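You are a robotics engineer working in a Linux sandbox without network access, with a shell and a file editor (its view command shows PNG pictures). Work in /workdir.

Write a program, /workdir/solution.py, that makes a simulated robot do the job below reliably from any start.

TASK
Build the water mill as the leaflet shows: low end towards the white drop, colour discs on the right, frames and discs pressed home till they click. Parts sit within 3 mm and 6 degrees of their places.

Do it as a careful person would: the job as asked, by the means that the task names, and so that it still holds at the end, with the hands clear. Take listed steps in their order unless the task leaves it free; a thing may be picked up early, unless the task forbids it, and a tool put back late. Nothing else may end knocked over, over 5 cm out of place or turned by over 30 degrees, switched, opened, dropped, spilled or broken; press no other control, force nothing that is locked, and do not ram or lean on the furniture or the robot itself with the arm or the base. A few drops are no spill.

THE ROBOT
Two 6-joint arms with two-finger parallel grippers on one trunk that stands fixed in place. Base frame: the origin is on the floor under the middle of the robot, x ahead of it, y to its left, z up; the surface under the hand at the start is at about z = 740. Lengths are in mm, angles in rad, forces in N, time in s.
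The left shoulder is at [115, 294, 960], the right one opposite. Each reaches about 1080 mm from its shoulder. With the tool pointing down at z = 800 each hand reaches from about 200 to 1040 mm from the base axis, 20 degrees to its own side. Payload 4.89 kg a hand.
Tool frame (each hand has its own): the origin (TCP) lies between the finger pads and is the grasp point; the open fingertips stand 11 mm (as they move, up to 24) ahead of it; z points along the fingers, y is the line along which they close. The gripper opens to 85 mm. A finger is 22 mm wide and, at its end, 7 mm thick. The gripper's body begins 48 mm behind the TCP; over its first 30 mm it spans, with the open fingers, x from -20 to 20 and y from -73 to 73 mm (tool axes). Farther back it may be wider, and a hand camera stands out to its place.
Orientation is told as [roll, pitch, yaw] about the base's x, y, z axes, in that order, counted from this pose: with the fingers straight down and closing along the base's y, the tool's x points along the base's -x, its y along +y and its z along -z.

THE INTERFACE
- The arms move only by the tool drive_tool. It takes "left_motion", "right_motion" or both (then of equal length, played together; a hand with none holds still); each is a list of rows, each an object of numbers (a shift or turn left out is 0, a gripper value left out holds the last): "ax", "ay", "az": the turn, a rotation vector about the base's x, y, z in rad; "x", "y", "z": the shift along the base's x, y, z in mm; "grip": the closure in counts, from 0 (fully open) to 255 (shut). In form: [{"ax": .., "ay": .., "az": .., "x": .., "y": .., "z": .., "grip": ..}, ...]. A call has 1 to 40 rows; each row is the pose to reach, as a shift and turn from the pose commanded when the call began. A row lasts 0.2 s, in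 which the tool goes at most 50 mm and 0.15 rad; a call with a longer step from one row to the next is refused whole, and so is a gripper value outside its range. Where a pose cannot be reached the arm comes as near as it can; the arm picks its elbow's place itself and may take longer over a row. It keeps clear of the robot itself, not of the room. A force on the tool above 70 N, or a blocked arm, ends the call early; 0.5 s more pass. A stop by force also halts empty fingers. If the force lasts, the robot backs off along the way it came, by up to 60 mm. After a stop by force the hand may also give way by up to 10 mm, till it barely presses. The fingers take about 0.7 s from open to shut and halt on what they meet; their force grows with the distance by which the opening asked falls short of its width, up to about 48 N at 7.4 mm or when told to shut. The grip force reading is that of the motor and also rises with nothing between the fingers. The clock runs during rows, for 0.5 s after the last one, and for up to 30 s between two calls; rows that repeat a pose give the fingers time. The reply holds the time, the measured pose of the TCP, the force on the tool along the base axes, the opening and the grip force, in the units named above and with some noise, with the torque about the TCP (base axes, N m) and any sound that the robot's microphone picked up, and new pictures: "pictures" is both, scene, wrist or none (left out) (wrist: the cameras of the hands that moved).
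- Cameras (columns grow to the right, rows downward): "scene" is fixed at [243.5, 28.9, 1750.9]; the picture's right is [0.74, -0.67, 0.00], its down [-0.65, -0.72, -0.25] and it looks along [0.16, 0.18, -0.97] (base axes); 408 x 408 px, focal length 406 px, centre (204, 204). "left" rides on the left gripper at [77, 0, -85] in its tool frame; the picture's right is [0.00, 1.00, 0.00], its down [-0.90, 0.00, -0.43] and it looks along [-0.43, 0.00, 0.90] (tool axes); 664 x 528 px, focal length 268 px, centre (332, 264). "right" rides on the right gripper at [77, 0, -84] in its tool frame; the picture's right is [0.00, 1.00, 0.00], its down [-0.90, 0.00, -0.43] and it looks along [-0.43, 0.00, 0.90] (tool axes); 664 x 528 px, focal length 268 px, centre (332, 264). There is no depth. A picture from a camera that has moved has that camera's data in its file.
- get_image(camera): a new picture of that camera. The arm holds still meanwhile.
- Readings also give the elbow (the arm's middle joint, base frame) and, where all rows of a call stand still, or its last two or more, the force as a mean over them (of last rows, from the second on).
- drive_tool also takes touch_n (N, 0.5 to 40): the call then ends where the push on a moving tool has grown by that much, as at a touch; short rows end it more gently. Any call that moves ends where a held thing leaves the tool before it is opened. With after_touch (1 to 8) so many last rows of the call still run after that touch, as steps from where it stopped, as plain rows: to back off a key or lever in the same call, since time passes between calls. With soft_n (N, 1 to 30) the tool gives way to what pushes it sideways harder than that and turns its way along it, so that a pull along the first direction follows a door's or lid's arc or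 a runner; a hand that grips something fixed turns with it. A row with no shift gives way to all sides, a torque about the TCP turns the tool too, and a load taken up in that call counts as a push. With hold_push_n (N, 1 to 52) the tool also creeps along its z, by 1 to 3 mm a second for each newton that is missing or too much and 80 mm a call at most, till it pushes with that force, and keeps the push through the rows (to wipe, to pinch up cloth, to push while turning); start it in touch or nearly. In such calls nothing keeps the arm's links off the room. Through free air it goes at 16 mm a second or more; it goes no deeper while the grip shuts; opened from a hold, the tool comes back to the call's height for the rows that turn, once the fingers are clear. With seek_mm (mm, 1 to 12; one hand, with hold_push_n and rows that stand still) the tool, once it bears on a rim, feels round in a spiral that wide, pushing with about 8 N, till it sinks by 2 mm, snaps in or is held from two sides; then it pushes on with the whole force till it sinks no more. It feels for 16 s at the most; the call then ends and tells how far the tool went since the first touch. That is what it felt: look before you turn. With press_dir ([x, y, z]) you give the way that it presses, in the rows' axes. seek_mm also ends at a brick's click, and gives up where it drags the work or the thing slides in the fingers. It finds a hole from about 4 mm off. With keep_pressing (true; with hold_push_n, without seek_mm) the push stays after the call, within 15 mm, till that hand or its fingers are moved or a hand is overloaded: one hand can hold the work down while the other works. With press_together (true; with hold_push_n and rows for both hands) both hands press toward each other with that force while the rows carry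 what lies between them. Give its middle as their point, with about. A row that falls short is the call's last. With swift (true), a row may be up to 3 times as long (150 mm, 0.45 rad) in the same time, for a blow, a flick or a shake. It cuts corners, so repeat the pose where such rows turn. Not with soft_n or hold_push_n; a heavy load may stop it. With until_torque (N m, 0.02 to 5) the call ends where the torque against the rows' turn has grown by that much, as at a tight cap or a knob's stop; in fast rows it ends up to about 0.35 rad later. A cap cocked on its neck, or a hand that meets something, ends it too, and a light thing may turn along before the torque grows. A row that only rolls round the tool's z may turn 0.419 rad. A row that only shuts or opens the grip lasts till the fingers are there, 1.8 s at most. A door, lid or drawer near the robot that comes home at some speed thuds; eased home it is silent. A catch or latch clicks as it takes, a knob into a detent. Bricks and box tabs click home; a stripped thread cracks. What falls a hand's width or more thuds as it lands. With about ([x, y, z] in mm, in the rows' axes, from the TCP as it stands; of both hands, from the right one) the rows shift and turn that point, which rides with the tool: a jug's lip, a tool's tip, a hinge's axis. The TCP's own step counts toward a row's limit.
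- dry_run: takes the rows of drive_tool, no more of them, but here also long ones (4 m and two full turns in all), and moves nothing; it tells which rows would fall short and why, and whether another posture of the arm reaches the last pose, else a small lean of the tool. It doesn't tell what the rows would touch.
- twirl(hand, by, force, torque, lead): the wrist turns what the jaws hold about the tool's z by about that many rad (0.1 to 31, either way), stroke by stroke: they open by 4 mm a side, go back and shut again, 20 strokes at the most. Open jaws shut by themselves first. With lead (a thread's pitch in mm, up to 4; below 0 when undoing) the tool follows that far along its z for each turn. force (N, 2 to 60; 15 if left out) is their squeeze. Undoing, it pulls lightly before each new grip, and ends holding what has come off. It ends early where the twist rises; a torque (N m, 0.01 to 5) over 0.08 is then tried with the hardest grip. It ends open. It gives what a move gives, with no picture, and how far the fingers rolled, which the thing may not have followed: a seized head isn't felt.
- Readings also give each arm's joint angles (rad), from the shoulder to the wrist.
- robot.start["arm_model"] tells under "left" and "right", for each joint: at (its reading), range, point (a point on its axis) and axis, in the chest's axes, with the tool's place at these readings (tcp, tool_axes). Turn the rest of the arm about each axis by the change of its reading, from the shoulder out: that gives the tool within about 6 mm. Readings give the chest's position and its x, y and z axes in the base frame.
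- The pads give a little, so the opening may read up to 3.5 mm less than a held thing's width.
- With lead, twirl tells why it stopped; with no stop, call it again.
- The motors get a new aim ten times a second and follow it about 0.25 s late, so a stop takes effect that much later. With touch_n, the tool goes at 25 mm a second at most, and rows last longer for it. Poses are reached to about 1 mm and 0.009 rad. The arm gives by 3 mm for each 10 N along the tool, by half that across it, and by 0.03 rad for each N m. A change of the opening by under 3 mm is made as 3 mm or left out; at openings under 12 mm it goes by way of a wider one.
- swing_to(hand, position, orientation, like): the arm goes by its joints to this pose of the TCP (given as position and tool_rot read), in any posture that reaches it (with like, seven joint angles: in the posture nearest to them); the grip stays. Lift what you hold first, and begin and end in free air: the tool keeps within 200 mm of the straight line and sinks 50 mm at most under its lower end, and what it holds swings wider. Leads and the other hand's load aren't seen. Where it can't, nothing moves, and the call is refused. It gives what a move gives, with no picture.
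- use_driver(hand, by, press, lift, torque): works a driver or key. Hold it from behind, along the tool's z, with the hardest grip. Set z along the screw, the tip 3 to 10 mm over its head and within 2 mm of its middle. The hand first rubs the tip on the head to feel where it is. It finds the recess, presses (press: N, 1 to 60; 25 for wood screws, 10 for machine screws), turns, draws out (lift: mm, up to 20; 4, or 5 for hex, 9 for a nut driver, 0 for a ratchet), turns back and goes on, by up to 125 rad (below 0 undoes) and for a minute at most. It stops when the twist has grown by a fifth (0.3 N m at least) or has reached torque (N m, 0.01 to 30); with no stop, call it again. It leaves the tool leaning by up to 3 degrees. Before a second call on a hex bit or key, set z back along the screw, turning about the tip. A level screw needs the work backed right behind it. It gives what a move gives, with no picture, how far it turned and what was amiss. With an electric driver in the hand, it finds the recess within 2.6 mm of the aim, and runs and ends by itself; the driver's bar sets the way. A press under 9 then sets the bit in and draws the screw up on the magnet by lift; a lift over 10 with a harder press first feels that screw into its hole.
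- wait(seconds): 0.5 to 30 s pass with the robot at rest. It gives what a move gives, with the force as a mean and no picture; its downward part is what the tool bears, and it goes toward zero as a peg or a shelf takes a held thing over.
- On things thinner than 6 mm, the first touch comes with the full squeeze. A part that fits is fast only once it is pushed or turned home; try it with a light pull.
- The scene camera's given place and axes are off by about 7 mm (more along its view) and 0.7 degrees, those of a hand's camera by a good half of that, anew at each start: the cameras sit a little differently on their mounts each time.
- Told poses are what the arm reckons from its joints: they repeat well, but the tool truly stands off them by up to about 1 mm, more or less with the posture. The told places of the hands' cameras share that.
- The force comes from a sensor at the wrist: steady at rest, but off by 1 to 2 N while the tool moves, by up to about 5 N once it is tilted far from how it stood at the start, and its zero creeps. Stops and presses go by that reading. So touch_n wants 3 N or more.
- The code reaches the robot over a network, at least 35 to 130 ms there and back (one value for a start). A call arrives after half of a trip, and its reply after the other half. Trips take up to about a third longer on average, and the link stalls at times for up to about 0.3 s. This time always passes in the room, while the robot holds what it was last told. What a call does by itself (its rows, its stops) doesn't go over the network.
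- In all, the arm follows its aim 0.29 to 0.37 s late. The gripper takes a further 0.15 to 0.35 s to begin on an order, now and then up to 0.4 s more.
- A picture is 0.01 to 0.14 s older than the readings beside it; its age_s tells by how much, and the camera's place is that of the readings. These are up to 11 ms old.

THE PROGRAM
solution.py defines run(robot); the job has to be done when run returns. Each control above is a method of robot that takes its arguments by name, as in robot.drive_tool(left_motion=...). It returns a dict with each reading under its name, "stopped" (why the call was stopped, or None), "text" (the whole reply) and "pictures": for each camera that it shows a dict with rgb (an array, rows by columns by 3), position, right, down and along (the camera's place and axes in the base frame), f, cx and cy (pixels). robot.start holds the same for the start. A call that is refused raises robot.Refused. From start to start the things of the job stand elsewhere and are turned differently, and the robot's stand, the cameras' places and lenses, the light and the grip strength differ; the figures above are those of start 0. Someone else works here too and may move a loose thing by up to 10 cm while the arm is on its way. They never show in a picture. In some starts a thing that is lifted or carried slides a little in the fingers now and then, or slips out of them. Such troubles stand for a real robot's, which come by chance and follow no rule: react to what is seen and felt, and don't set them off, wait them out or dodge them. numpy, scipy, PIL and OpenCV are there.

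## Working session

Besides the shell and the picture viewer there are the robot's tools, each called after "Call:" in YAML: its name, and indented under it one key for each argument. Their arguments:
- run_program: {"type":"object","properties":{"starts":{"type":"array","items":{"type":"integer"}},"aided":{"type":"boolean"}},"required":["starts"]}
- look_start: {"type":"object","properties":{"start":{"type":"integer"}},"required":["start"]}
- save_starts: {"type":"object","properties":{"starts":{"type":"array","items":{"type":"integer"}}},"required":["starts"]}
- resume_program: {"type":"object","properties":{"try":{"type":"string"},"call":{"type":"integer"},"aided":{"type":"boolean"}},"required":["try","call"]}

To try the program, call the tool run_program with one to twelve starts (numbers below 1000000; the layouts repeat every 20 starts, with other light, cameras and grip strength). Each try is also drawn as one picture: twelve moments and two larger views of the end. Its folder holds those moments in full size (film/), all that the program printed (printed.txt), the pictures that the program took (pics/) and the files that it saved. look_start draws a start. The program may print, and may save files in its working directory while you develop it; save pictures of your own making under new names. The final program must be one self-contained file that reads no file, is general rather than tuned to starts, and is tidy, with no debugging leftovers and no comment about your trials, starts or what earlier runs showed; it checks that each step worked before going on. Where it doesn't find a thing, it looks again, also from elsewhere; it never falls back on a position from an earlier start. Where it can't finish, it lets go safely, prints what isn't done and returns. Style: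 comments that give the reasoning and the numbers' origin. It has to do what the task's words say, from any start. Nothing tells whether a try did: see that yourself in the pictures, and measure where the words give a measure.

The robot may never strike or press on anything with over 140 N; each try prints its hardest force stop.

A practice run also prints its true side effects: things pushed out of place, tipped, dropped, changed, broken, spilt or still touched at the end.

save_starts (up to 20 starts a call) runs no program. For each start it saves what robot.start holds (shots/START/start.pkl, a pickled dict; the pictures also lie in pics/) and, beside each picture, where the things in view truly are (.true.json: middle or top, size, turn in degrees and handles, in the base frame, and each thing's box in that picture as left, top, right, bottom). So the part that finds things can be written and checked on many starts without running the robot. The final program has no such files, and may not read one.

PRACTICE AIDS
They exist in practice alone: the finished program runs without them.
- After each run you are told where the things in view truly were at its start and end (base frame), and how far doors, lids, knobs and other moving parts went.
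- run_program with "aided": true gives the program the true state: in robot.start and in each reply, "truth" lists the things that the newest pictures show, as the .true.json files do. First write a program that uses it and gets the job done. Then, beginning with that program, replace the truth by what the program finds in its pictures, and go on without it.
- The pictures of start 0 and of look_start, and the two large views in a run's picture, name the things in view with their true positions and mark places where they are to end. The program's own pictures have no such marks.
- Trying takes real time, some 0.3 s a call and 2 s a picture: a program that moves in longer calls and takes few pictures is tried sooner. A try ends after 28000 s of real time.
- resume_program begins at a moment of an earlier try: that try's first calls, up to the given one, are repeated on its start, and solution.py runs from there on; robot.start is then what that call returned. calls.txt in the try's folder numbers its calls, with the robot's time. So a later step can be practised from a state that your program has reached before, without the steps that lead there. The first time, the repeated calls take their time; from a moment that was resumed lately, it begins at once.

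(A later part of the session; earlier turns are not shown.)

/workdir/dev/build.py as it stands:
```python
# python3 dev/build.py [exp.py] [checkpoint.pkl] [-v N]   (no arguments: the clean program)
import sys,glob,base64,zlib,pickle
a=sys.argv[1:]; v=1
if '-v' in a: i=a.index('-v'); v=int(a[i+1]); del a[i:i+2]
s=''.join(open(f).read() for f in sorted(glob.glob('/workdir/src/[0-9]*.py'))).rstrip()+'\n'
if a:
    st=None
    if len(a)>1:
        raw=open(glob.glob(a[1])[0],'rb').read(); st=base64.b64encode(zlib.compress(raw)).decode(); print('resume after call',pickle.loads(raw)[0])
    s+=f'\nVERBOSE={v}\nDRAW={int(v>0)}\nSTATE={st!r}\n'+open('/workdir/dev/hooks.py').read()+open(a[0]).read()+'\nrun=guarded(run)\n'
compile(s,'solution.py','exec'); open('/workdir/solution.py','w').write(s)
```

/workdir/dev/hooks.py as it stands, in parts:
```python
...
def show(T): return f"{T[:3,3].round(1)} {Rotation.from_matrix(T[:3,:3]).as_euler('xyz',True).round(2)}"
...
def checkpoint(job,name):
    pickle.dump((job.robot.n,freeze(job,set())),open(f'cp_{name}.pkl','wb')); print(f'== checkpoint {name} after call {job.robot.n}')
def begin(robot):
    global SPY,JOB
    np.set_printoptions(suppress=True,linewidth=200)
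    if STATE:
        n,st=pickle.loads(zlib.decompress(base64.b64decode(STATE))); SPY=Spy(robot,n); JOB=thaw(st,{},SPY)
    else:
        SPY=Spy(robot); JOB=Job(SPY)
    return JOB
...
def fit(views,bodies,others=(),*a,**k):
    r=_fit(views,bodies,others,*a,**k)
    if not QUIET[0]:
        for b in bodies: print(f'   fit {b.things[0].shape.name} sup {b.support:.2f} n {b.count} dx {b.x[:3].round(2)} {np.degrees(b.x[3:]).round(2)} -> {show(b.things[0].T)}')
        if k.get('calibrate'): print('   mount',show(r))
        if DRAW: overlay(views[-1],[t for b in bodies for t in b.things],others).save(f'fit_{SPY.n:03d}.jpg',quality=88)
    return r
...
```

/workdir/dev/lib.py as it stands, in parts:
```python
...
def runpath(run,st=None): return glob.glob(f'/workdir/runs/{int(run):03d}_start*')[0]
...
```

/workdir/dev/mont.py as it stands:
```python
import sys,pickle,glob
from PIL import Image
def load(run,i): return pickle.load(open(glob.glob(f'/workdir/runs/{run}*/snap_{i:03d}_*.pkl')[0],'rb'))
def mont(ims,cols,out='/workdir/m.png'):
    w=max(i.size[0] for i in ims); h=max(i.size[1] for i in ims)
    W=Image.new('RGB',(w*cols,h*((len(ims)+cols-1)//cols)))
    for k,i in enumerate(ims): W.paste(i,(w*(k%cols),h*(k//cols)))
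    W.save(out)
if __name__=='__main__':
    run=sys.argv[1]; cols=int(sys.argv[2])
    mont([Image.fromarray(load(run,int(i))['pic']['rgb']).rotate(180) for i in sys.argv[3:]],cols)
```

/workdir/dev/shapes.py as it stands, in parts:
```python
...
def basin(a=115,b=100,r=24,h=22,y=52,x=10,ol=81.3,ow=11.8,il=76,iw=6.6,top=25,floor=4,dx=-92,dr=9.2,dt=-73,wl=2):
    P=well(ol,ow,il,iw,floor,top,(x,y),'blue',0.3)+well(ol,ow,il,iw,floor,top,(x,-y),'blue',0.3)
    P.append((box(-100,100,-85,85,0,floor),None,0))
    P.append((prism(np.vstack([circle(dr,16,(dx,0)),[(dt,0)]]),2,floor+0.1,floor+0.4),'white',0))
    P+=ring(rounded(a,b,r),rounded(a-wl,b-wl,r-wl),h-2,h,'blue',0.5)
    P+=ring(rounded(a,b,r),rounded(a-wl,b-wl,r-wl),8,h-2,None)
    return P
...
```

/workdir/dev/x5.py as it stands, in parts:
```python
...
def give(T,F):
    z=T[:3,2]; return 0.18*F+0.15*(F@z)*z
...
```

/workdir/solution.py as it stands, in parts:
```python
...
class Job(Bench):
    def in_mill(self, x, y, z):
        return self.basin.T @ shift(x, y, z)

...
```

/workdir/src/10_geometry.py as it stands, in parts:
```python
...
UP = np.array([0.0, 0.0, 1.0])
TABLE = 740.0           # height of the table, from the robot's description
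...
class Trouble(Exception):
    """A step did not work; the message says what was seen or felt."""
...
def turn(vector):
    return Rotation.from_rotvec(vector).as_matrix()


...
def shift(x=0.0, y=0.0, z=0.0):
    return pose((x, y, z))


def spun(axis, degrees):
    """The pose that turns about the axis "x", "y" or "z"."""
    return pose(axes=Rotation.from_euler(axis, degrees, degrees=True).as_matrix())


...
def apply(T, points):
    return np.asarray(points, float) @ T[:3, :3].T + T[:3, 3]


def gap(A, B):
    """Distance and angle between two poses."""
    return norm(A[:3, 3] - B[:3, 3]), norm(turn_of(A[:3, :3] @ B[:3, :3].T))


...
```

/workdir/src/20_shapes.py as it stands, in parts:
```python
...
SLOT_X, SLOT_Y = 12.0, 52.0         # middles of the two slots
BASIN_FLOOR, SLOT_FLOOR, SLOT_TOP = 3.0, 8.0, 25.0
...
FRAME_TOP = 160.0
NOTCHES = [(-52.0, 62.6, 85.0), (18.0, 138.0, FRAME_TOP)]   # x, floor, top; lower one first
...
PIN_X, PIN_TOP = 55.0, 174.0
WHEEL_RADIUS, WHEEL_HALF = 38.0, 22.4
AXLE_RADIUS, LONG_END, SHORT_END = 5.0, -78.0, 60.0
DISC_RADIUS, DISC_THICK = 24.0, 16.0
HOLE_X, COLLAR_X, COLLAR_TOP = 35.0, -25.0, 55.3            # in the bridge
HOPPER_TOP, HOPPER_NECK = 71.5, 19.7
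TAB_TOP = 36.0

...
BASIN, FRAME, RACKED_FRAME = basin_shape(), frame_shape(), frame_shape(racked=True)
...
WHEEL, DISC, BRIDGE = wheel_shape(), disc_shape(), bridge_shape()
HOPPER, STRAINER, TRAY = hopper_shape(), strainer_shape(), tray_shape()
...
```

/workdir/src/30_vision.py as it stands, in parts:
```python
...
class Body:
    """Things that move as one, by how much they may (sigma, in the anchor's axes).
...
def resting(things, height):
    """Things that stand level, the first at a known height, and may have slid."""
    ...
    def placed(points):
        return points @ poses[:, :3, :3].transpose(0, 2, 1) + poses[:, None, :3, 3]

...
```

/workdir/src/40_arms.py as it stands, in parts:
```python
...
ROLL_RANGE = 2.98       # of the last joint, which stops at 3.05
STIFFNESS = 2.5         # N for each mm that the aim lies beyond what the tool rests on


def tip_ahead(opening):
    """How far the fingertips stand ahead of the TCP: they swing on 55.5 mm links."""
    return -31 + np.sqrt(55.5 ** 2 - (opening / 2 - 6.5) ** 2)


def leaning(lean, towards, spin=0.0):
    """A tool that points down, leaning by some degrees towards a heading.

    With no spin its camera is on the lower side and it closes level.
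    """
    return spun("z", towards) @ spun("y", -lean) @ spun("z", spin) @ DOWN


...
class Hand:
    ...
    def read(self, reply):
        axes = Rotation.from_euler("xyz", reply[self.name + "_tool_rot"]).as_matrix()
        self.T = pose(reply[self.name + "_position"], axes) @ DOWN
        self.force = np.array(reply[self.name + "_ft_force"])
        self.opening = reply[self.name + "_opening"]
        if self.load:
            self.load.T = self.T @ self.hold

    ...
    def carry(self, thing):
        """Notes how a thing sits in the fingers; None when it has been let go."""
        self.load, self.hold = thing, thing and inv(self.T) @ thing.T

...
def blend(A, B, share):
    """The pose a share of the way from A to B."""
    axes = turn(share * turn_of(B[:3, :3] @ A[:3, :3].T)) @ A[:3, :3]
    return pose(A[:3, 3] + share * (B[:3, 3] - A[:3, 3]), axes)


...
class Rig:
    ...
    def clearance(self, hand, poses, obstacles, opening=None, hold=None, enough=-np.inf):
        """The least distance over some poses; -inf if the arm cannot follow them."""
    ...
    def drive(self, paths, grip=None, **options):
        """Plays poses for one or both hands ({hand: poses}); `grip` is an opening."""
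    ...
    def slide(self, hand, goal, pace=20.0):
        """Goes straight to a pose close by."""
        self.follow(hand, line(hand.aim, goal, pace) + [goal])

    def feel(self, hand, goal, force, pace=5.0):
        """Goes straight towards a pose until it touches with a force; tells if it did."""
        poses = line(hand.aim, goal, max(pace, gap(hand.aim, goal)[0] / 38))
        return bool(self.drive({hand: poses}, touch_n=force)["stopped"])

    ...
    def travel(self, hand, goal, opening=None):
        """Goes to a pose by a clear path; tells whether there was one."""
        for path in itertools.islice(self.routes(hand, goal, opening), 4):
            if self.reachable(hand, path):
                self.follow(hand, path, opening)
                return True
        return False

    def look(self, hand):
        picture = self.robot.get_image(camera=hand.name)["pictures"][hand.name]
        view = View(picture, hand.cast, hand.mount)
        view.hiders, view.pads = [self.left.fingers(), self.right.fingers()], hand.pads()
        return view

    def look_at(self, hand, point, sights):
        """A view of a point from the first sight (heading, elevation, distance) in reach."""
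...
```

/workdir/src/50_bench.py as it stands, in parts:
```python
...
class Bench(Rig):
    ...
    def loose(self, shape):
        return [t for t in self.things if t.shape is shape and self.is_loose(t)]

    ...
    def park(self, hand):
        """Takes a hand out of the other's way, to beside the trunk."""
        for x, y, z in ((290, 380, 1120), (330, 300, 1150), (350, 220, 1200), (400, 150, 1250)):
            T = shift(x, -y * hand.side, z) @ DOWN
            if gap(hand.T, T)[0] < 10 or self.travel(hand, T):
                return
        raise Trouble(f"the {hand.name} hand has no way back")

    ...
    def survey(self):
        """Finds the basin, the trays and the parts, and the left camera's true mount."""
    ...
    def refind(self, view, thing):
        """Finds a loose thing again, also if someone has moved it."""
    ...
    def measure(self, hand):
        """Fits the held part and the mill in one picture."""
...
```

Call:
resume_program:
  try: "014_start0"
  call: 113

```text
start 0: the program ran to its end; ended at 211 s after 22 calls; force stops 0; side effects: none; picture: runs/016_start0/film.png
truly, at the start (base frame, mm): mill basin middle [511.0, 165.0, 753.0], turned -91.0 degrees; paddle wheel middle [603.0, -105.0, 787.0], turned 93.0 degrees; paddle wheel middle [503.0, -104.0, 787.0], turned 93.0 degrees; yellow bridge middle [536.0, 365.0, 773.0], turned 4.0 degrees; orange hopper middle [408.0, -29.0, 784.0], turned -91.0 degrees; hopper strainer middle [408.0, -159.0, 763.0], turned -88.0 degrees; side frame middle [529.0, 521.0, 836.0], turned -86.0 degrees; colour disc middle [389.0, 476.0, 753.0], turned -61.0 degrees; side frame middle [532.0, 464.0, 836.0], turned -86.0 degrees; colour disc middle [396.0,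 376.0, 753.0], turned -36.0 degrees; frame tray middle [488.0, 426.0, 752.0], turned -86.0 degrees; wheel tray middle [512.0, -96.0, 753.0], turned -91.0 degrees; water mill leaflet middle [824.0, 190.0, 873.0], turned -92.0 degrees
truly, at the end (base frame, mm): mill basin middle [514.0, 164.0, 753.0], turned -91.0 degrees; paddle wheel middle [544.0, 156.0, 891.0], turned -1.0 degrees; paddle wheel middle [474.0, 157.0, 816.0], turned -1.0 degrees; yellow bridge middle [536.0, 365.0, 773.0], turned 4.0 degrees; orange hopper middle [408.0, -29.0, 784.0], turned -91.0 degrees; hopper strainer middle [408.0, -159.0, 763.0], turned -88.0 degrees; side frame middle [525.0, 112.0, 835.0], turned -91.0 degrees; colour disc middle [389.0, 476.0, 753.0], turned -61.0 degrees; side frame middle [527.0, 216.0, 835.0], turned -91.0 degrees; colour disc middle [473.0, 93.0, 816.0], turned 179.0 degrees; wheel tray middle [512.0, -96.0, 753.0], turned -91.0 degrees; frame tray middle [488.0, 426.0, 752.0], turned -86.0 degrees; water mill leaflet middle [824.0, 190.0, 873.0], turned -92.0 degrees
truly, parts that move: mini oven door turns from 0 (shut) to 88 (open) degrees: -0 at the start, -0 to -0 on the way, -0 at the end
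 0.07] [-2.04 -0.25 -0.01] -> [474.  100.  815.7] [-92.09   0.37 179.5 ]
   fit basin sup 0.87 n 418 dx [0.05 0.16 0.16] [-0.09 -0.33 -0.1 ] -> [515.8 165.6 740.2] [-0.09 -0.33 -1.  ]
[  0.2  -0.1 -11.6] [-2.19 -0.5   0.04]
left 45 0 8.183108259700703
#117 t177.1 l 2r g255  p[473.0, 54.4, 840.3] F[1.1, 1.0, 0.6] M[-0.17, 0.1, 0.09] o0.0  
#119 t182.1 l 20r  p[476.1, 199.2, 920.7] F[-0.4, -0.2, -0.6] M[-0.01, -0.07, 0.04] o0.0  
#120 t185.3 l 12r  p[477.1, 267.5, 825.0] F[-0.8, 0.3, -0.8] M[-0.12, -0.07, 0.11] o0.0  
#121 look left
right 45 0 -1.04189321403112
right 45 180 -1.04189321403112
right 55 0 -36.93479718611263
right 55 180 -36.93479718611263
right 35 0 13.32540330202221
#122 t187.6 r 2r g255  p[289.8, -379.7, 1120.0] F[0.6, 0.0, 0.2] M[0.0, 0.11, -0.01] o0.0  
#124 t192.6 r 20r  p[473.2, 46.3, 829.9] F[0.3, -1.1, -0.4] M[0.17, -0.01, 0.06] o0.0  
#125 t193.5 r 1r  p[473.1, 46.4, 829.4] F[-0.3, -1.3, 0.0] M[0.17, -0.08, 0.02] o0.0  
#126 look right
== checkpoint ready after call 126
#127 t195.9 l 7r  p[476.4, 256.2, 825.0] F[-1.1, 0.9, -1.0] M[-0.19, -0.1, 0.15] o0.0  
#127 t195.9 r 7r  p[473.5, 57.9, 828.8] F[0.1, -1.5, -1.0] M[0.26, -0.03, 0.04] o0.0  
#128 t198.1 l 7r  p[477.3, 252.3, 825.0] F[-1.3, 1.6, -0.8] M[-0.25, -0.12, 0.17] o0.0  
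#128 t198.1 r 7r  p[473.2, 61.2, 828.9] F[0.2, -2.3, -1.0] M[0.35, -0.04, 0.03] o0.0  
#129 t200.2 l 7r  p[477.5, 251.5, 824.9] F[-1.8, 5.8, 0.2] M[-0.28, -0.12, 0.15] o0.0  
#129 t200.2 r 7r  p[474.1, 61.5, 829.1] F[0.0, -6.3, -1.1] M[0.29, -0.04, 0.04] o0.0  
#130 t202.4 l 7r  p[477.6, 251.2, 825.0] F[-1.5, 12.2, 0.2] M[-0.24, -0.12, 0.15] o0.0  
#130 t202.4 r 7r  p[474.0, 61.7, 829.1] F[-0.9, -11.4, 1.2] M[0.28, -0.05, 0.04] o0.0  
#131 t204.6 l 7r  p[477.8, 251.2, 825.0] F[-2.2, 16.8, 2.9] M[-0.23, -0.11, 0.14] o0.0  
#131 t204.6 r 7r  p[474.1, 61.9, 829.1] F[-1.4, -16.1, 3.8] M[0.22, -0.02, 0.07] o0.0  
#132 t206.7 l 7r  p[478.4, 251.0, 825.0] F[-1.4, 22.5, 1.6] M[-0.13, -0.12, 0.15] o0.0  {'heard': 'snap'}
#132 t206.7 r 7r  p[474.1, 63.0, 829.2] F[-1.7, -22.4, 5.0] M[0.16, -0.02, 0.06] o0.0  {'heard': 'snap'}
#133 t208.9 l 7r  p[477.2, 251.7, 824.7] F[-1.4, 1.2, -0.9] M[-0.21, -0.14, 0.17] o0.0  
#133 t208.9 r 7r  p[473.2, 61.7, 829.2] F[0.2, -1.8, -0.9] M[0.28, -0.04, 0.05] o0.0  
#134 t211.1 l 7r  p[477.5, 267.3, 824.6] F[-0.9, -0.4, -0.7] M[-0.02, -0.1, 0.12] o0.0  
#134 t211.1 r 7r  p[473.5, 46.6, 829.1] F[0.3, -1.1, -1.0] M[0.21, 0.0, 0.06] o0.0  
#135 look right
== checkpoint pressed after call 135
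```

```bash
cd /workdir && cut -c1-200 runs/016_start0/printed.txt
```

```text
#114 t172.8 l 2r g75  p[473.2, 76.7, 825.5] F[1.1, 1.2, 1.0] M[-0.22, 0.1, 0.08] o60.8  
#115 t174.3 l 4r  p[472.9, 54.4, 840.2] F[1.0, 1.2, 0.4] M[-0.18, 0.09, 0.08] o60.8  
#116 look left
   fit disc sup 0.95 n 105 dx [0.08 0.06 0.07] [-2.04 -0.25 -0.01] -> [474.  100.  815.7] [-92.09   0.37 179.5 ]
   fit basin sup 0.87 n 418 dx [0.05 0.16 0.16] [-0.09 -0.33 -0.1 ] -> [515.8 165.6 740.2] [-0.09 -0.33 -1.  ]
[  0.2  -0.1 -11.6] [-2.19 -0.5   0.04]
left 45 0 8.183108259700703
#117 t177.1 l 2r g255  p[473.0, 54.4, 840.3] F[1.1, 1.0, 0.6] M[-0.17, 0.1, 0.09] o0.0  
#119 t182.1 l 20r  p[476.1, 199.2, 920.7] F[-0.4, -0.2, -0.6] M[-0.01, -0.07, 0.04] o0.0  
#120 t185.3 l 12r  p[477.1, 267.5, 825.0] F[-0.8, 0.3, -0.8] M[-0.12, -0.07, 0.11] o0.0  
#121 look left
right 45 0 -1.04189321403112
right 45 180 -1.04189321403112
right 55 0 -36.93479718611263
right 55 180 -36.93479718611263
right 35 0 13.32540330202221
#122 t187.6 r 2r g255  p[289.8, -379.7, 1120.0] F[0.6, 0.0, 0.2] M[0.0, 0.11, -0.01] o0.0  
#124 t192.6 r 20r  p[473.2, 46.3, 829.9] F[0.3, -1.1, -0.4] M[0.17, -0.01, 0.06] o0.0  
#125 t193.5 r 1r  p[473.1, 46.4, 829.4] F[-0.3, -1.3, 0.0] M[0.17, -0.08, 0.02] o0.0  
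#126 look right
== checkpoint ready after call 126
#127 t195.9 l 7r  p[476.4, 256.2, 825.0] F[-1.1, 0.9, -1.0] M[-0.19, -0.1, 0.15] o0.0  
#127 t195.9 r 7r  p[473.5, 57.9, 828.8] F[0.1, -1.5, -1.0] M[0.26, -0.03, 0.04] o0.0  
#128 t198.1 l 7r  p[477.3, 252.3, 825.0] F[-1.3, 1.6, -0.8] M[-0.25, -0.12, 0.17] o0.0  
#128 t198.1 r 7r  p[473.2, 61.2, 828.9] F[0.2, -2.3, -1.0] M[0.35, -0.04, 0.03] o0.0  
#129 t200.2 l 7r  p[477.5, 251.5, 824.9] F[-1.8, 5.8, 0.2] M[-0.28, -0.12, 0.15] o0.0  
#129 t200.2 r 7r  p[474.1, 61.5, 829.1] F[0.0, -6.3, -1.1] M[0.29, -0.04, 0.04] o0.0  
#130 t202.4 l 7r  p[477.6, 251.2, 825.0] F[-1.5, 12.2, 0.2] M[-0.24, -0.12, 0.15] o0.0  
#130 t202.4 r 7r  p[474.0, 61.7, 829.1] F[-0.9, -11.4, 1.2] M[0.28, -0.05, 0.04] o0.0  
#131 t204.6 l 7r  p[477.8, 251.2, 825.0] F[-2.2, 16.8, 2.9] M[-0.23, -0.11, 0.14] o0.0  
#131 t204.6 r 7r  p[474.1, 61.9, 829.1] F[-1.4, -16.1, 3.8] M[0.22, -0.02, 0.07] o0.0  
#132 t206.7 l 7r  p[478.4, 251.0, 825.0] F[-1.4, 22.5, 1.6] M[-0.13, -0.12, 0.15] o0.0  {'heard': 'snap'}
#132 t206.7 r 7r  p[474.1, 63.0, 829.2] F[-1.7, -22.4, 5.0] M[0.16, -0.02, 0.06] o0.0  {'heard': 'snap'}
#133 t208.9 l 7r  p[477.2, 251.7, 824.7] F[-1.4, 1.2, -0.9] M[-0.21, -0.14, 0.17] o0.0  
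#133 t208.9 r 7r  p[473.2, 61.7, 829.2] F[0.2, -1.8, -0.9] M[0.28, -0.04, 0.05] o0.0  
#134 t211.1 l 7r  p[477.5, 267.3, 824.6] F[-0.9, -0.4, -0.7] M[-0.02, -0.1, 0.12] o0.0  
#134 t211.1 r 7r  p[473.5, 46.6, 829.1] F[0.3, -1.1, -1.0] M[0.21, 0.0, 0.06] o0.0  
#135 look right
== checkpoint pressed after call 135
```

```bash
cd /workdir
python3 - <<'E'
p='src/40_arms.py'; s=open(p).read()
s=s.replace('''STIFFNESS = 2.5         # N for each mm that the aim lies beyond what the tool rests on
''','')
s=s.replace('''def leaning(''','''def give(T, force):
    """How far beyond what it rests on the tool has to aim, to press with a force.

    The arm gives more along the tool than across it; the mm for each newton are
    measured ones, with the pads and the wrist's turn.
    """
    return 0.26 * force + 0.2 * (force @ T[:3, 2]) * T[:3, 2]


def leaning(''')
open(p,'w').write(s)
p='src/20_shapes.py'; s=open(p).read()
s=s.replace("DISC_RADIUS, DISC_THICK = 24.0, 16.0","DISC_RADIUS, DISC_THICK, DISC_BORE = 24.0, 16.0, 13.0")
s=s.replace("TAB_TOP = 36.0","STRAINER_SEAT, TAB_TOP = 55.0, 36.0                         # in the hopper; of the strainer")
open(p,'w').write(s)
E
cat > src/60_job.py <<'E'
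# ------------------------------------------------------------------- the job

class Grip:
    """The tool's pose T in a thing's axes, the openings to come and go with, the width held."""

    def __init__(self, tip, axes, width, opening, parting):
        self.T = shift(*tip) @ axes @ shift(z=-tip_ahead(width))
        self.width, self.opening, self.parting = width, opening, parting


def frame_grips():
    """By the horn in front of the upper notch, one finger in the notch.

    That is above the frame's centre of mass and leaves its foot in the camera's
    view. The tool leans to keep the wrist off the wall behind the rack. Only a
    finger's last 7 mm are thin enough for the notch, and only close to the horn.
    """
    return [Grip(apply(shift(-1.7, -6 * side, 158) @ axes, (-3, 0, 7)), axes, 26.4, 29.5, 29.5)
            for lean in (25, 30, 35, 42) for side in (1, -1) for axes in [leaning(lean, 90 * side)]]


def wheel_grips():
    """By the side plates, the fingertips 4 mm short of the hub."""
    return [Grip(apply(axes, (0, 0, -12)), axes, 2 * WHEEL_HALF, 62, 54)
            for spin in (0, 180) for lean in (0, 15, -15, 30, -30, 42, -42)
            for axes in [leaning(lean, 0, spin)]]


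def disc_grips():
    """By the rim, the fingers' lowest corners 1 mm above the tray.

    The more the tool leans here, the more upright it is once the disc is turned
    on edge. The camera is on the upper side, where it looks at the face.
    """
    return [Grip(apply(spun("z", towards) @ shift(2, 0, 1) @ leaning(lean, 0, 180), (11, 0, 0)),
                 leaning(lean, towards, 180), 2 * DISC_RADIUS, 64, 60)
            for lean in (55, 48, 40) for towards in sorted(range(-90, 270, 15), key=lambda a: abs(a - 90))]


def block_grips(x, floor, towards, width, opening, parting):
    """Across an upright block, the fingers' lowest corners just above `floor`."""
    return [Grip((x, 0, floor + 11 * abs(np.sin(np.radians(lean)))), leaning(lean, towards, spin),
                 width, opening, parting)
            for lean in (0, 12, -12, 24, -24, 36, -36) for spin in (0, 180)]


class Place:
    """Where a part goes in the mill's axes, and how.

    `goals` are the poses that are all the same to the mill. The part comes from
    the direction `way` and may first meet the mill `entry` mm before its goal.
    """

    def __init__(self, name, shape, grips, goals, entry, way=UP):
        self.name, self.shape, self.grips = name, shape, grips
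        self.goals, self.entry, self.way = goals, entry, np.array(way, float)


def leaflet():
    """The places of the parts, in the leaflet's order."""
    def turns(T, axis, degrees):
        return [T @ spun(axis, angle) for angle in range(0, 360, degrees)]

    slots = [shift(SLOT_X, y, SLOT_FLOOR) for y in (SLOT_Y, -SLOT_Y)]
    axles = [shift(SLOT_X + x, 0, SLOT_FLOOR + floor + AXLE_RADIUS) for x, floor, _ in NOTCHES]
    bridge = shift(SLOT_X + PIN_X - HOLE_X, 0, SLOT_FLOOR + FRAME_TOP)
    hopper = bridge @ shift(COLLAR_X, 0, COLLAR_TOP - HOPPER_NECK)
    places = [Place(f"{which} frame", RACKED_FRAME, frame_grips(), slots, SLOT_TOP - SLOT_FLOOR)
              for which in ("first", "second")]
    places += [Place(f"{which} wheel", WHEEL, wheel_grips(), turns(axle, "y", 15), top - floor + 3)
               for which, axle, (_, floor, top) in zip(("lower", "upper"), axles, NOTCHES)]
    places += [Place(f"{which} disc", DISC, disc_grips(),
                     turns(axle @ shift(y=LONG_END + DISC_BORE) @ spun("x", 90), "z", 15), DISC_BORE, (0, -1, 0))
               for which, axle in zip(("lower", "upper"), axles)]
    return places + [
        Place("bridge", BRIDGE, block_grips(COLLAR_X, 43, 0, 34, 50, 46), [bridge], PIN_TOP - FRAME_TOP),
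        Place("hopper", HOPPER, block_grips(0, HOPPER_TOP - 16, 90, 55, 72, 68), turns(hopper, "z", 180), HOPPER_NECK),
        Place("strainer", STRAINER, block_grips(0, TAB_TOP - 19, 0, 12, 32, 24),
              turns(hopper @ shift(z=STRAINER_SEAT), "z", 180), HOPPER_TOP - STRAINER_SEAT)]


class Job(Bench):
    """The left hand places all parts; the right one only helps to press the discs on."""

    def fits(self, hand, T, opening, ignore=(), way=UP * 45):
        """Whether a hand is clear at a pose and on its way to it."""
        obstacles = self.obstacles(hand, ignore)
        return self.clearance(hand, [T, shift(*way) @ T], obstacles, opening, enough=0.5) > 0.5

    def exit(self, place):
        """The shift that takes the open hand off a part that it has placed."""
        return UP * 45 if place.way @ UP else self.basin.T[:3, :3] @ place.way * 25 + UP * 15

    def plan(self, hand, place):
        """For each grip that is clear in the mill, the goal to go to with it.

        That is the one where the tool is most upright and, of the two slots, the
        free one that is further ahead of the camera.
        """
        free = [goal for goal in place.goals if not any(
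            thing.shape.name == place.shape.name and gap(thing.T, self.basin.T @ goal)[0] < 20 for thing in self.mill)]
        plans = {}
        for grip in place.grips:
            def rank(goal):
                z = (goal @ grip.T)[:3, 2]
                return round(z[2], 3), -z @ goal[:3, 3]

            for goal in sorted(free, key=rank)[:7]:
                if self.fits(hand, self.basin.T @ goal @ grip.T, grip.parting, way=self.exit(place)):
                    plans[grip] = goal
                    break
        return plans

    def take(self, hand, thing, grips, rise=45):
        """Grasps a thing with the first grip that is clear, looking again just before."""
        for _ in range(5):
            for grip in grips:
                at = thing.T @ grip.T
                if self.fits(hand, at, grip.opening, [thing]) and self.travel(hand, shift(z=rise) @ at, grip.opening):
                    break
            else:
                raise Trouble(f"the {thing.shape.name} is out of reach")
            if not self.refind(self.look(hand), thing):
                raise Trouble(f"the {thing.shape.name} is not to be seen")
            at, planned = thing.T @ grip.T, at
            if gap(at, planned)[0] > 8 or gap(at, planned)[1] > 0.1:
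                continue
            self.slide(hand, shift(z=rise - 10) @ at)
            if not self.feel(hand, at, 8):
                self.grip(hand, 0)
                if abs(hand.opening - grip.width) < 3:
                    hand.width = hand.opening
                    hand.carry(thing)
                    self.slide(hand, shift(z=25) @ hand.aim, 8)
                    return grip
                self.grip(hand, grip.opening)
            self.slide(hand, shift(z=rise) @ at)
        raise Trouble(f"the {thing.shape.name} could not be grasped")

    def insert(self, hand, place, goal):
        """Brings the load to its goal, lined up by sight; where it catches, a little aside."""
        way, entry = place.way, place.entry
        u, v = np.eye(3)[np.abs(way) < 0.5]

        def tool(offset):
            return self.basin.T @ shift(*offset) @ goal @ inv(hand.hold)

        if not self.travel(hand, tool(way * (entry + 20))):
            raise Trouble(f"there is no way to the {place.name}'s place")
        self.measure(hand)
        # Downwards the touch tells the end. Sideways the mill slides before a touch
        # is felt, so the part first goes 5 mm in, and the picture tells if it caught.
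        stages = (-3,) if way @ UP else (entry - 5, 0.5)
        for aside in (0 * u, 0 * u, v, -v, u, -u):
            self.slide(hand, tool(aside + way * (entry + 5)))
            self.measure(hand)
            self.slide(hand, tool(aside + way * (entry + 2)))
            for height in stages:
                self.feel(hand, tool(aside + way * height), 5, 1.2)
                self.measure(hand)
                left = (apply(inv(self.basin.T), hand.load.place) - goal[:3, 3]) @ way
                print("   left", show(inv(self.basin.T @ goal) @ hand.load.T))
                if left > max(height, 0) + 3:
                    break
            else:
                return
        raise Trouble(f"the {place.name} does not go into its place")

    def press(self, pushes):
        """Presses harder step by step until it clicks, and eases off.

        `pushes` gives each hand's pose at the touch and the direction to press in.
        """
        def go(force):
            goals = {hand: shift(*give(T, force * way)) @ T for hand, (T, way) in pushes.items()}
            self.drive({hand: [blend(hand.aim, T, min(k / 5, 1)) for k in range(1, 8)] for hand, T in goals.items()})

        for force in (12, 22, 32, 42, 52):      # push fits take up to 45 N
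            if not self.clicks:
                go(force)
        go(0)
        if not self.clicks:
            raise Trouble("it did not click")

    def poke(self, hand, point, way):
        """Brings the shut fingertips 15 mm before a point; gives their pose at the touch."""
        obstacles = self.obstacles(hand)
        towards = np.degrees(np.arctan2(way[1], way[0]))
        for lean, spin in itertools.product((40, 32, 50, 25), (0, 180)):
            axes = leaning(lean, towards, spin)
            edges = apply(axes, [(x, 0, tip_ahead(0)) for x in (-11, 11)])
            T = shift(*point - edges[np.argmax(edges @ way)]) @ axes
            before = shift(*-15 * way) @ T
            if self.clearance(hand, [before], obstacles, 0) > 6 and self.travel(hand, before, 0):
                return T
        raise Trouble(f"the {hand.name} hand cannot get at the axle")

    def press_disc(self, goal):
        """The mill is light, so one hand presses the disc and the other the axle's far end."""
        x, _, z = goal[:3, 3]
        along = self.basin.T[:3, 1]
        ends = [((x, LONG_END + DISC_BORE - DISC_THICK - 1, z), along), ((x, SHORT_END, z), -along)]
        ends.sort(key=lambda end: end[1][1])
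        pushes = {hand: (self.poke(hand, apply(self.basin.T, point), way), way)
                  for hand, (point, way) in zip((self.left, self.right), ends)}
        self.drive({hand: [blend(hand.aim, T, min(k / 5, 1)) for k in range(1, 7)] for hand, (T, _) in pushes.items()})
        try:
            self.press(pushes)
        finally:
            self.drive({hand: [shift(*-back * way) @ T for back in (7, 15, 15)] for hand, (T, way) in pushes.items()})
            self.park(self.right)

    def check(self, hand, thing, goal):
        view = self.look(hand)
        thing.T = self.basin.T @ goal
        part = Body([thing], thing.T, (4, 4, 4, 0.05, 0.05, 0.05))
        fit([view], [part, resting(self.mill, TABLE)], self.things)
        print("   check", show(inv(self.basin.T @ goal) @ thing.T))
        thing.T = self.basin.T @ goal
        self.mill.append(thing)

    def build(self, place):
        hand = self.left
        # The parts nearest to the robot's middle leave the most room for the hand.
        thing = min(self.loose(place.shape), key=lambda t: norm(t.place[:2]))
        plans = self.plan(hand, place)
        grip = self.take(hand, thing, list(plans))
        goal, self.clicks = plans[grip], 0
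        if thing.shape is RACKED_FRAME:
            thing.shape = FRAME
        self.insert(hand, place, goal)
        if thing.shape is FRAME:
            self.press({hand: (hand.aim, -UP)})
        hand.carry(None)
        self.grip(hand, grip.parting)
        self.slide(hand, shift(*self.exit(place)) @ hand.aim, 12)
        self.check(hand, thing, goal)
        if thing.shape is DISC:
            self.press_disc(goal)
E
cat > dev/x3.py <<'E'
def run(robot):
    j=begin(robot)
    if not j.basin: j.survey(); checkpoint(j,'surveyed')
    for k,place in enumerate(leaflet()):
        if k<len(j.mill)-1: continue
        print('=====',place.name); j.build(place); checkpoint(j,f's{k}')
E
python3 dev/build.py dev/x3.py 'runs/011*/cp_w2.pkl'
```

```text
resume after call 88
```

Call:
resume_program:
  try: "011_start0"
  call: 88

```text
start 0: the program ran to its end; ended at 363 s after 134 calls; force stops 0; side effects: mill hopper is still touched; picture: runs/017_start0/film.png
truly, at the start (base frame, mm): mill basin middle [511.0, 165.0, 753.0], turned -91.0 degrees; paddle wheel middle [603.0, -105.0, 787.0], turned 93.0 degrees; paddle wheel middle [503.0, -104.0, 787.0], turned 93.0 degrees; yellow bridge middle [536.0, 365.0, 773.0], turned 4.0 degrees; orange hopper middle [408.0, -29.0, 784.0], turned -91.0 degrees; hopper strainer middle [408.0, -159.0, 763.0], turned -88.0 degrees; side frame middle [529.0, 521.0, 836.0], turned -86.0 degrees; colour disc middle [389.0, 476.0, 753.0], turned -61.0 degrees; side frame middle [532.0, 464.0, 836.0], turned -86.0 degrees; colour disc middle [396.0, 376.0, 753.0], turned -36.0 degrees; frame tray middle [488.0, 426.0, 752.0], turned -86.0 degrees; wheel tray middle [512.0, -96.0, 753.0], turned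 -91.0 degrees; water mill leaflet middle [824.0, 190.0, 873.0], turned -92.0 degrees
truly, at the end (base frame, mm): mill basin middle [513.0, 171.0, 753.0], turned -90.0 degrees; paddle wheel middle [543.0, 162.0, 891.0], turned 0.0 degrees; paddle wheel middle [473.0, 162.0, 816.0], turned 0.0 degrees; yellow bridge middle [545.0, 171.0, 937.0], turned -91.0 degrees; orange hopper middle [519.0, 172.0, 996.0], turned -90.0 degrees; hopper strainer middle [408.0, -159.0, 763.0], turned -88.0 degrees; side frame middle [525.0, 119.0, 835.0], turned -90.0 degrees; colour disc middle [542.0, 98.0, 891.0], turned 180.0 degrees; side frame middle [525.0, 223.0, 835.0], turned -90.0 degrees; colour disc middle [473.0, 98.0, 816.0], turned -180.0 degrees; mini oven door middle [527.0, -561.0, 1053.0], turned to -0.0 degrees (shut 0.0, open 88.0); water mill leaflet middle [824.0, 190.0, 873.0], turned -92.0 degrees; wheel tray middle [512.0, -96.0, 753.0], turned -91.0 degrees; frame tray middle [488.0, 426.0, 752.0], turned -86.0 degrees
truly, parts that move: mini oven door turns from 0 (shut) to 88 (open) degrees: -0 at the start, -0 to -0 on the way, -0 at the end
 0.19] [0.   0.05 0.01] -> [522.4 169.3 948.2] [-0.29 -0.01  0.  ]
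   fit basin sup 0.81 n 483 dx [ 0.26  0.03 -0.47] [-0.22 -0.05 -0.01] -> [515.2 169.7 739.5] [-0.22 -0.05 -0.17]
   left [ 0.4 -1.2  5.1] [-0.06  0.04  0.17]
#213 t351.0 l 2r  p[521.8, 171.4, 1043.0] F[0.1, 0.1, -1.2] M[-0.03, 0.0, 0.02] o56.0  
#214 look left
   fit hopper sup 0.78 n 110 dx [-0.1   0.25 -0.17] [-0.06 -0.04  0.01] -> [522.  170.8 967.6] [-0.24  0.05 -0.46]
   fit basin sup 0.81 n 449 dx [-0.07  0.09 -0.5 ] [-0.22 -0.07  0.01] -> [515.1 169.7 739.5] [-0.22 -0.07 -0.15]
#215 t352.9 l 2r  p[522.3, 170.7, 1040.2] F[0.7, 0.6, 0.2] M[-0.1, 0.09, 0.03] o56.0  
#216 t357.1 l 21r {'touch_n': 5} p[522.5, 170.7, 1023.6] F[0.4, 0.4, 1.3] M[-0.11, 0.04, 0.02] o56.0 stopped in row 18 (left hand): the force on the tool changed by as much as was asked; the commanded pose now l 
#217 look left
   fit hopper sup 0.79 n 112 dx [ 0.01  0.07 -0.07] [0.05 0.02 0.01] -> [523.2 170.3 948.2] [-0.09 -0.4  -0.02]
   fit basin sup 0.82 n 487 dx [ 0.06  0.57 -0.39] [-0.27 -0.07  0.06] -> [515.2 170.3 739.6] [-0.27 -0.07 -0.09]
   left [ 1.3 -1.   5. ] [ 0.18 -0.32  0.07]
#218 t359.2 l 2r  p[520.9, 172.2, 1043.1] F[0.3, -0.2, -0.8] M[0.01, 0.03, 0.01] o56.0  
#219 look left
   fit hopper sup 0.82 n 116 dx [-0.14 -0.05 -0.01] [ 0.01 -0.06  0.07] -> [521.1 171.5 967.8] [-0.43 -0.   -0.03]
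   fit basin sup 0.79 n 442 dx [ 0.07  0.36 -0.54] [-0.34 -0.05  0.03] -> [515.3 170.7 739.5] [-0.34 -0.05 -0.07]
#220 t361.1 l 2r  p[520.1, 172.8, 1040.4] F[1.0, -0.3, 0.1] M[0.01, 0.06, 0.02] o56.0  
#221 t362.6 l 21r {'touch_n': 5} p[520.2, 172.2, 1037.8] F[1.4, -1.1, 0.3] M[-0.13, 0.03, 0.01] o56.0 stopped in row 5 (left hand): the force on the tool changed by as much as was asked; the commanded pose now li 
#222 look left
   fit hopper sup 0.82 n 115 dx [ 0.   -0.06  0.  ] [0.02 0.14 0.05] -> [520.6 171.2 962.5] [-0.63 -0.08 -0.08]
   fit basin sup 0.79 n 443 dx [-0.74  0.71 -0.36] [-0.28 -0.1   0.07] -> [514.5 171.4 739.6] [-0.28 -0.09  0.  ]
   left [-0.6 -1.3 19.2] [-0.35  0.02 -0.08]
  File "solution.py", line 1527, in run
    print('=====',place.name); j.build(place); checkpoint(j,f's{k}')
                               ~~~~~~~^^^^^^^
  File "solution.py", line 1426, in build
    self.insert(hand, place, goal)
    ~~~~~~~~~~~^^^^^^^^^^^^^^^^^^^
  File "solution.py", line 1362, in insert
    raise Trouble(f"the {place.name} does not go into its place")
<run_path>.Trouble: the hopper does not go into its place
```

```bash
cd /workdir && grep -E '=====|left \[|check|snap|Trouble|Error|dry|fit (bridge|hopper|strainer)|stopped' runs/017_start0/printed.txt | cut -c1-170
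```

```text
===== lower disc
   left [ 0.5 -0.1  7.5] [-0.02 -0.21 -0.14]
   left [-0.2 -0.2  0.5] [-0.06 -0.26 -0.13]
   check [-0.2 -0.   0.7] [-2.14 -1.08  0.17]
#124 t194.5 l 7r  p[477.4, 249.5, 827.1] F[-0.3, 22.3, 2.7] M[0.05, -0.07, 0.08] o0.0  {'heard': 'snap'}
#124 t194.5 r 7r  p[474.2, 61.4, 827.7] F[-2.5, -22.8, 4.3] M[0.32, -0.02, 0.1] o0.0  {'heard': 'snap'}
== checkpoint s4 after call 129
===== upper disc
   left [0.1 0.2 8.6] [-0.07  0.14 -0.01]
   left [-0.3 -0.1  0.8] [-0.05  0.06 -0.  ]
   check [0.1 0.1 1.3] [-1.96 -1.3   0.16]
#159 t261.5 l 7r  p[547.4, 248.5, 902.3] F[-1.5, 30.2, 2.8] M[0.11, -0.05, 0.07] o0.0  {'heard': 'snap'}
#159 t261.5 r 7r  p[545.4, 62.7, 905.5] F[-2.6, -30.1, 5.1] M[-0.08, 0.01, 0.08] o0.0  {'heard': 'snap'}
== checkpoint s5 after call 163
===== bridge
   fit bridge sup 0.89 n 220 dx [-0.33  0.53  0.08] [-0.07 -0.09  0.02] -> [537.5 366.6 745.1] [-0.07 -0.09 93.69]
   fit bridge sup 0.97 n 235 dx [-0.28 -0.25 -0.21] [-0.06 -0.26 -0.14] -> [546.9 165.4 942.1] [-0.19 -0.47 -0.42]
   fit bridge sup 0.95 n 230 dx [-0.26 -0.14  0.11] [-0.14  0.02 -0.04] -> [547.5 165.1 926.8] [ 0.18 -0.05 -0.39]
#178 t297.1 l 16r {'touch_n': 5} p[522.2, 164.4, 974.4] F[-0.3, 0.3, 1.0] M[-0.01, -0.07, 0.02] o34.0 stopped in row 16 (left hand): the force on the tool changed by as m
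   fit bridge sup 0.95 n 230 dx [ 0.22  0.2  -0.21] [ 0.    0.11 -0.11] -> [547.5 164.9 908.3] [ 0.29 -0.17 -0.45]
   left [ 0.5 -0.2  0.6] [ 0.19 -0.09 -0.01]
   fit bridge sup 0.92 n 240 dx [ 0.61 -0.24  0.65] [ 0.12 -0.16 -0.02] -> [547.6 164.8 908.3] [ 0.22 -0.23 -0.46]
   check [ 0.7 -0.1  0.6] [ 0.09 -0.08 -0.03]
== checkpoint s6 after call 182
===== hopper
   fit hopper sup 0.96 n 164 dx [-1.13 -0.59  1.01] [-0.23 -0.03 -0.07] -> [408.9 -29.4 749. ] [-0.23 -0.03 -0.7 ]
   fit hopper sup 0.82 n 116 dx [ 0.18 -0.08 -0.45] [0.33 0.63 0.17] -> [521.8 163.6 983.8] [-0.8  -0.35 -0.75]
   fit hopper sup 0.77 n 109 dx [-0.25 -0.38 -0.28] [ 0.    0.07 -0.05] -> [522.5 165.5 968.2] [ 0.16 -0.07 -0.41]
#196 t324.7 l 21r {'touch_n': 5} p[521.6, 165.7, 1023.9] F[0.7, -0.2, 0.9] M[-0.04, 0.0, 0.03] o56.0 stopped in row 18 (left hand): the force on the tool changed by as mu
   fit hopper sup 0.82 n 116 dx [ 0.24 -0.15  0.23] [-0.01 -0.08  0.02] -> [521.9 165.1 948.2] [-0.27  0.22 -0.42]
   left [-0.  -1.3  5.1] [0.   0.28 0.07]
   fit hopper sup 0.78 n 111 dx [-0.02  0.4  -0.24] [-0.04  0.01 -0.  ] -> [521.8 166.7 967.5] [-0.17 -0.13 -0.42]
#201 t332.7 l 21r {'touch_n': 5} p[521.9, 167.1, 1023.8] F[0.3, 0.7, 1.4] M[-0.13, 0.0, 0.03] o56.0 stopped in row 18 (left hand): the force on the tool changed by as muc
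   fit hopper sup 0.82 n 116 dx [-0.04  0.    0.18] [0.1  0.08 0.03] -> [522.5 166.6 948.2] [-0.25 -0.24 -0.46]
   left [ 0.5 -1.2  5. ] [-0.03 -0.19 -0.07]
   fit hopper sup 0.80 n 113 dx [ 0.08 -0.12 -0.23] [-0.12 -0.04 -0.06] -> [522.1 169.2 967.8] [-0.16  0.05 -0.46]
#206 t340.7 l 21r {'touch_n': 5} p[522.0, 170.0, 1023.7] F[0.5, 0.6, 1.7] M[-0.12, 0.03, 0.02] o56.0 stopped in row 18 (left hand): the force on the tool changed by as mu
   fit hopper sup 0.81 n 115 dx [ 0.15  0.2  -0.09] [0.06 0.03 0.04] -> [522.2 169.3 948.4] [-0.25 -0.01 -0.49]
   left [ 0.3 -1.1  5.2] [-0.    0.04 -0.35]
   fit hopper sup 0.80 n 113 dx [-0.23 -0.06  0.09] [-0.   -0.01 -0.05] -> [521.6 169.8 967.6] [-0.53 -0.29  0.01]
#211 t349.1 l 21r {'touch_n': 5} p[521.9, 170.0, 1023.8] F[0.7, 0.0, 1.4] M[-0.04, 0.05, 0.03] o56.0 stopped in row 18 (left hand): the force on the tool changed by as mu
   fit hopper sup 0.84 n 118 dx [ 0.17 -0.28  0.19] [0.   0.05 0.01] -> [522.4 169.3 948.2] [-0.29 -0.01  0.  ]
   left [ 0.4 -1.2  5.1] [-0.06  0.04  0.17]
   fit hopper sup 0.78 n 110 dx [-0.1   0.25 -0.17] [-0.06 -0.04  0.01] -> [522.  170.8 967.6] [-0.24  0.05 -0.46]
#216 t357.1 l 21r {'touch_n': 5} p[522.5, 170.7, 1023.6] F[0.4, 0.4, 1.3] M[-0.11, 0.04, 0.02] o56.0 stopped in row 18 (left hand): the force on the tool changed by as mu
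   fit hopper sup 0.79 n 112 dx [ 0.01  0.07 -0.07] [0.05 0.02 0.01] -> [523.2 170.3 948.2] [-0.09 -0.4  -0.02]
   left [ 1.3 -1.   5. ] [ 0.18 -0.32  0.07]
   fit hopper sup 0.82 n 116 dx [-0.14 -0.05 -0.01] [ 0.01 -0.06  0.07] -> [521.1 171.5 967.8] [-0.43 -0.   -0.03]
#221 t362.6 l 21r {'touch_n': 5} p[520.2, 172.2, 1037.8] F[1.4, -1.1, 0.3] M[-0.13, 0.03, 0.01] o56.0 stopped in row 5 (left hand): the force on the tool changed by as mu
   fit hopper sup 0.82 n 115 dx [ 0.   -0.06  0.  ] [0.02 0.14 0.05] -> [520.6 171.2 962.5] [-0.63 -0.08 -0.08]
   left [-0.6 -1.3 19.2] [-0.35  0.02 -0.08]
    print('=====',place.name); j.build(place); checkpoint(j,f's{k}')
    raise Trouble(f"the {place.name} does not go into its place")
<run_path>.Trouble: the hopper does not go into its place
```

```bash
cd /workdir && cat > dev/x6.py <<'E'
def run(robot):
    j=begin(robot); h=j.left; hop=h.load
    h.carry(None); j.grip(h,68); j.slide(h,shift(z=45)@h.aim); j.mill.append(hop)
    c=j.in_mill(7,0,215)[:3,3]
    for s in ([(0,0,170),(0,8,170),(20,10,170)],[(90,0,170),(90,10,170),(75,12,170)]):
        v=j.look_at(h,c,s)
        if v: fit([v],[resting(j.mill[:-1],TABLE),Body([hop],hop.T,(3,3,3,.05,.05,.05))],j.things); print(show(inv(j.basin.T)@hop.T))
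E
python3 - <<'E'
exec(open('/workdir/dev/lib.py').read())
pic,name,st,truth=pickle.load(open(f'{runpath(17)}/view_197.pkl','rb'))
pickle.dump((197,st),open(f'{runpath(17)}/cp_hop.pkl','wb'))
E
python3 dev/build.py dev/x6.py 'runs/017*/cp_hop.pkl'
```

```text
resume after call 197
```

Call:
resume_program:
  try: "017_start0"
  call: 197

```text
start 0: the program ran to its end; ended at 328 s after 2 calls; force stops 0; side effects: none; picture: runs/018_start0/film.png
truly, at the start (base frame, mm): mill basin middle [511.0, 165.0, 753.0], turned -91.0 degrees; paddle wheel middle [603.0, -105.0, 787.0], turned 93.0 degrees; paddle wheel middle [503.0, -104.0, 787.0], turned 93.0 degrees; yellow bridge middle [536.0, 365.0, 773.0], turned 4.0 degrees; orange hopper middle [408.0, -29.0, 784.0], turned -91.0 degrees; hopper strainer middle [408.0, -159.0, 763.0], turned -88.0 degrees; side frame middle [529.0, 521.0, 836.0], turned -86.0 degrees; colour disc middle [389.0, 476.0, 753.0], turned -61.0 degrees; side frame middle [532.0, 464.0, 836.0], turned -86.0 degrees; colour disc middle [396.0, 376.0, 753.0], turned -36.0 degrees; frame tray middle [488.0, 426.0, 752.0], turned -86.0 degrees; wheel tray middle [512.0, -96.0, 753.0], turned -91.0 degrees; water mill leaflet middle [824.0, 190.0, 873.0], turned -92.0 degrees
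truly, at the end (base frame, mm): mill basin middle [513.0, 165.0, 753.0], turned -91.0 degrees; paddle wheel middle [543.0, 157.0, 891.0], turned -1.0 degrees; paddle wheel middle [473.0, 157.0, 816.0], turned 0.0 degrees; yellow bridge middle [546.0, 165.0, 936.0], turned -91.0 degrees; orange hopper middle [521.0, 166.0, 982.0], turned -90.0 degrees; hopper strainer middle [408.0, -159.0, 763.0], turned -88.0 degrees; side frame middle [525.0, 113.0, 835.0], turned -91.0 degrees; colour disc middle [543.0, 92.0, 891.0], turned 179.0 degrees; side frame middle [526.0, 217.0, 835.0], turned -91.0 degrees; colour disc middle [473.0, 93.0, 816.0], turned 180.0 degrees; mini oven door middle [527.0, -561.0, 1053.0], turned to -0.0 degrees (shut 0.0, open 88.0); water mill leaflet middle [824.0, 190.0, 873.0], turned -92.0 degrees; wheel tray middle [512.0, -96.0, 753.0], turned -91.0 degrees; frame tray middle [488.0, 426.0, 752.0], turned -86.0 degrees
truly, parts that move: mini oven door turns from 0 (shut) to 88 (open) degrees: -0 at the start, -0 to -0 on the way, -0 at the end
#198 t326.8 l 2r g51  p[522.0, 165.7, 1023.6] F[0.5, 0.0, 0.0] M[-0.01, 0.06, 0.03] o68.8  
#199 t328.4 l 4r  p[522.0, 165.7, 1068.5] F[-0.5, 0.6, -0.6] M[-0.09, -0.07, 0.01] o68.8  
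Traceback (most recent call last):
  File "solution.py", line 1519, in run
    try: f(robot)
         ~^^^^^^^
  File "solution.py", line 1525, in run
    c=j.in_mill(7,0,215)[:3,3]
      ^^^^^^^^^
AttributeError: 'Job' object has no attribute 'in_mill'
```

```bash
cd /workdir && ls runs/018_start0 runs/018_start0/pics; cat start0/pics/000_scene.json | head -c 1500
```

```text
runs/018_start0:
calls.txt
film
film.png
pics
printed.txt
solution.py

runs/018_start0/pics:
239_left.json
239_left.png
{"position": [243.5, 28.9, 1750.9], "right": [0.7438, -0.6684, 0.0], "down": [-0.6479, -0.7211, -0.2455], "along": [0.1641, 0.1826, -0.9694], "f": 406.3, "cx": 204.0, "cy": 204.0, "age_s": 0.083}
```

```bash
cd /workdir && sed -n '/===== hopper/,/#197/p' runs/017_start0/printed.txt | cut -c1-150; sed -i 's/c=j.in_mill(7,0,215)\[:3,3\]/c=apply(j.basin.T,(7,0,215))/' dev/x6.py; python3 dev/build.py dev/x6.py 'runs/017*/cp_hop.pkl'
```

```text
===== hopper
#184 t305.3 l 13r g39  p[409.7, -28.7, 868.2] F[0.4, 1.3, 0.0] M[-0.18, 0.05, 0.02] o72.0  
#185 look left
   fit hopper sup 0.96 n 164 dx [-1.13 -0.59  1.01] [-0.23 -0.03 -0.07] -> [408.9 -29.4 749. ] [-0.23 -0.03 -0.7 ]
#186 t306.7 l 2r  p[408.8, -28.8, 860.1] F[-0.5, 0.3, 0.6] M[-0.04, -0.08, 0.03] o72.0  
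#187 t309.1 l 8r {'touch_n': 8} p[408.9, -29.0, 824.8] F[0.5, 0.4, 0.1] M[-0.06, 0.07, 0.02] o72.0  
#188 t311.3 l 2r g255  p[408.8, -29.0, 825.2] F[1.1, 0.5, 0.7] M[-0.08, 0.13, 0.01] o56.0  
#189 t313.1 l 5r  p[408.9, -29.2, 850.4] F[0.3, 0.1, -0.6] M[-0.02, 0.04, 0.01] o56.0  
#191 t317.0 l 15r  p[521.2, 164.9, 1059.5] F[0.1, 0.0, 0.0] M[-0.01, 0.01, 0.02] o56.0  
#192 look left
   fit hopper sup 0.82 n 116 dx [ 0.18 -0.08 -0.45] [0.33 0.63 0.17] -> [521.8 163.6 983.8] [-0.8  -0.35 -0.75]
   fit basin sup 0.81 n 459 dx [-0.25 -0.2  -0.44] [ 0.02 -0.03  0.09] -> [515.1 165.3 739.6] [ 0.02 -0.03 -0.33]
#193 t318.8 l 2r  p[521.9, 165.3, 1043.7] F[-0.2, 0.9, 0.1] M[-0.15, -0.03, 0.02] o56.0  
#194 look left
   fit hopper sup 0.77 n 109 dx [-0.25 -0.38 -0.28] [ 0.    0.07 -0.05] -> [522.5 165.5 968.2] [ 0.16 -0.07 -0.41]
   fit basin sup 0.83 n 465 dx [ 0.48 -0.42 -0.48] [-0.2  -0.04 -0.22] -> [515.6 164.9 739.5] [-0.2  -0.04 -0.55]
#195 t320.5 l 2r  p[522.1, 165.3, 1040.5] F[0.3, 0.6, 0.2] M[-0.1, 0.04, 0.03] o56.0  
#196 t324.7 l 21r {'touch_n': 5} p[521.6, 165.7, 1023.9] F[0.7, -0.2, 0.9] M[-0.04, 0.0, 0.03] o56.0 stopped in row 18 (left hand): the force on the t
#197 look left
resume after call 197
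```

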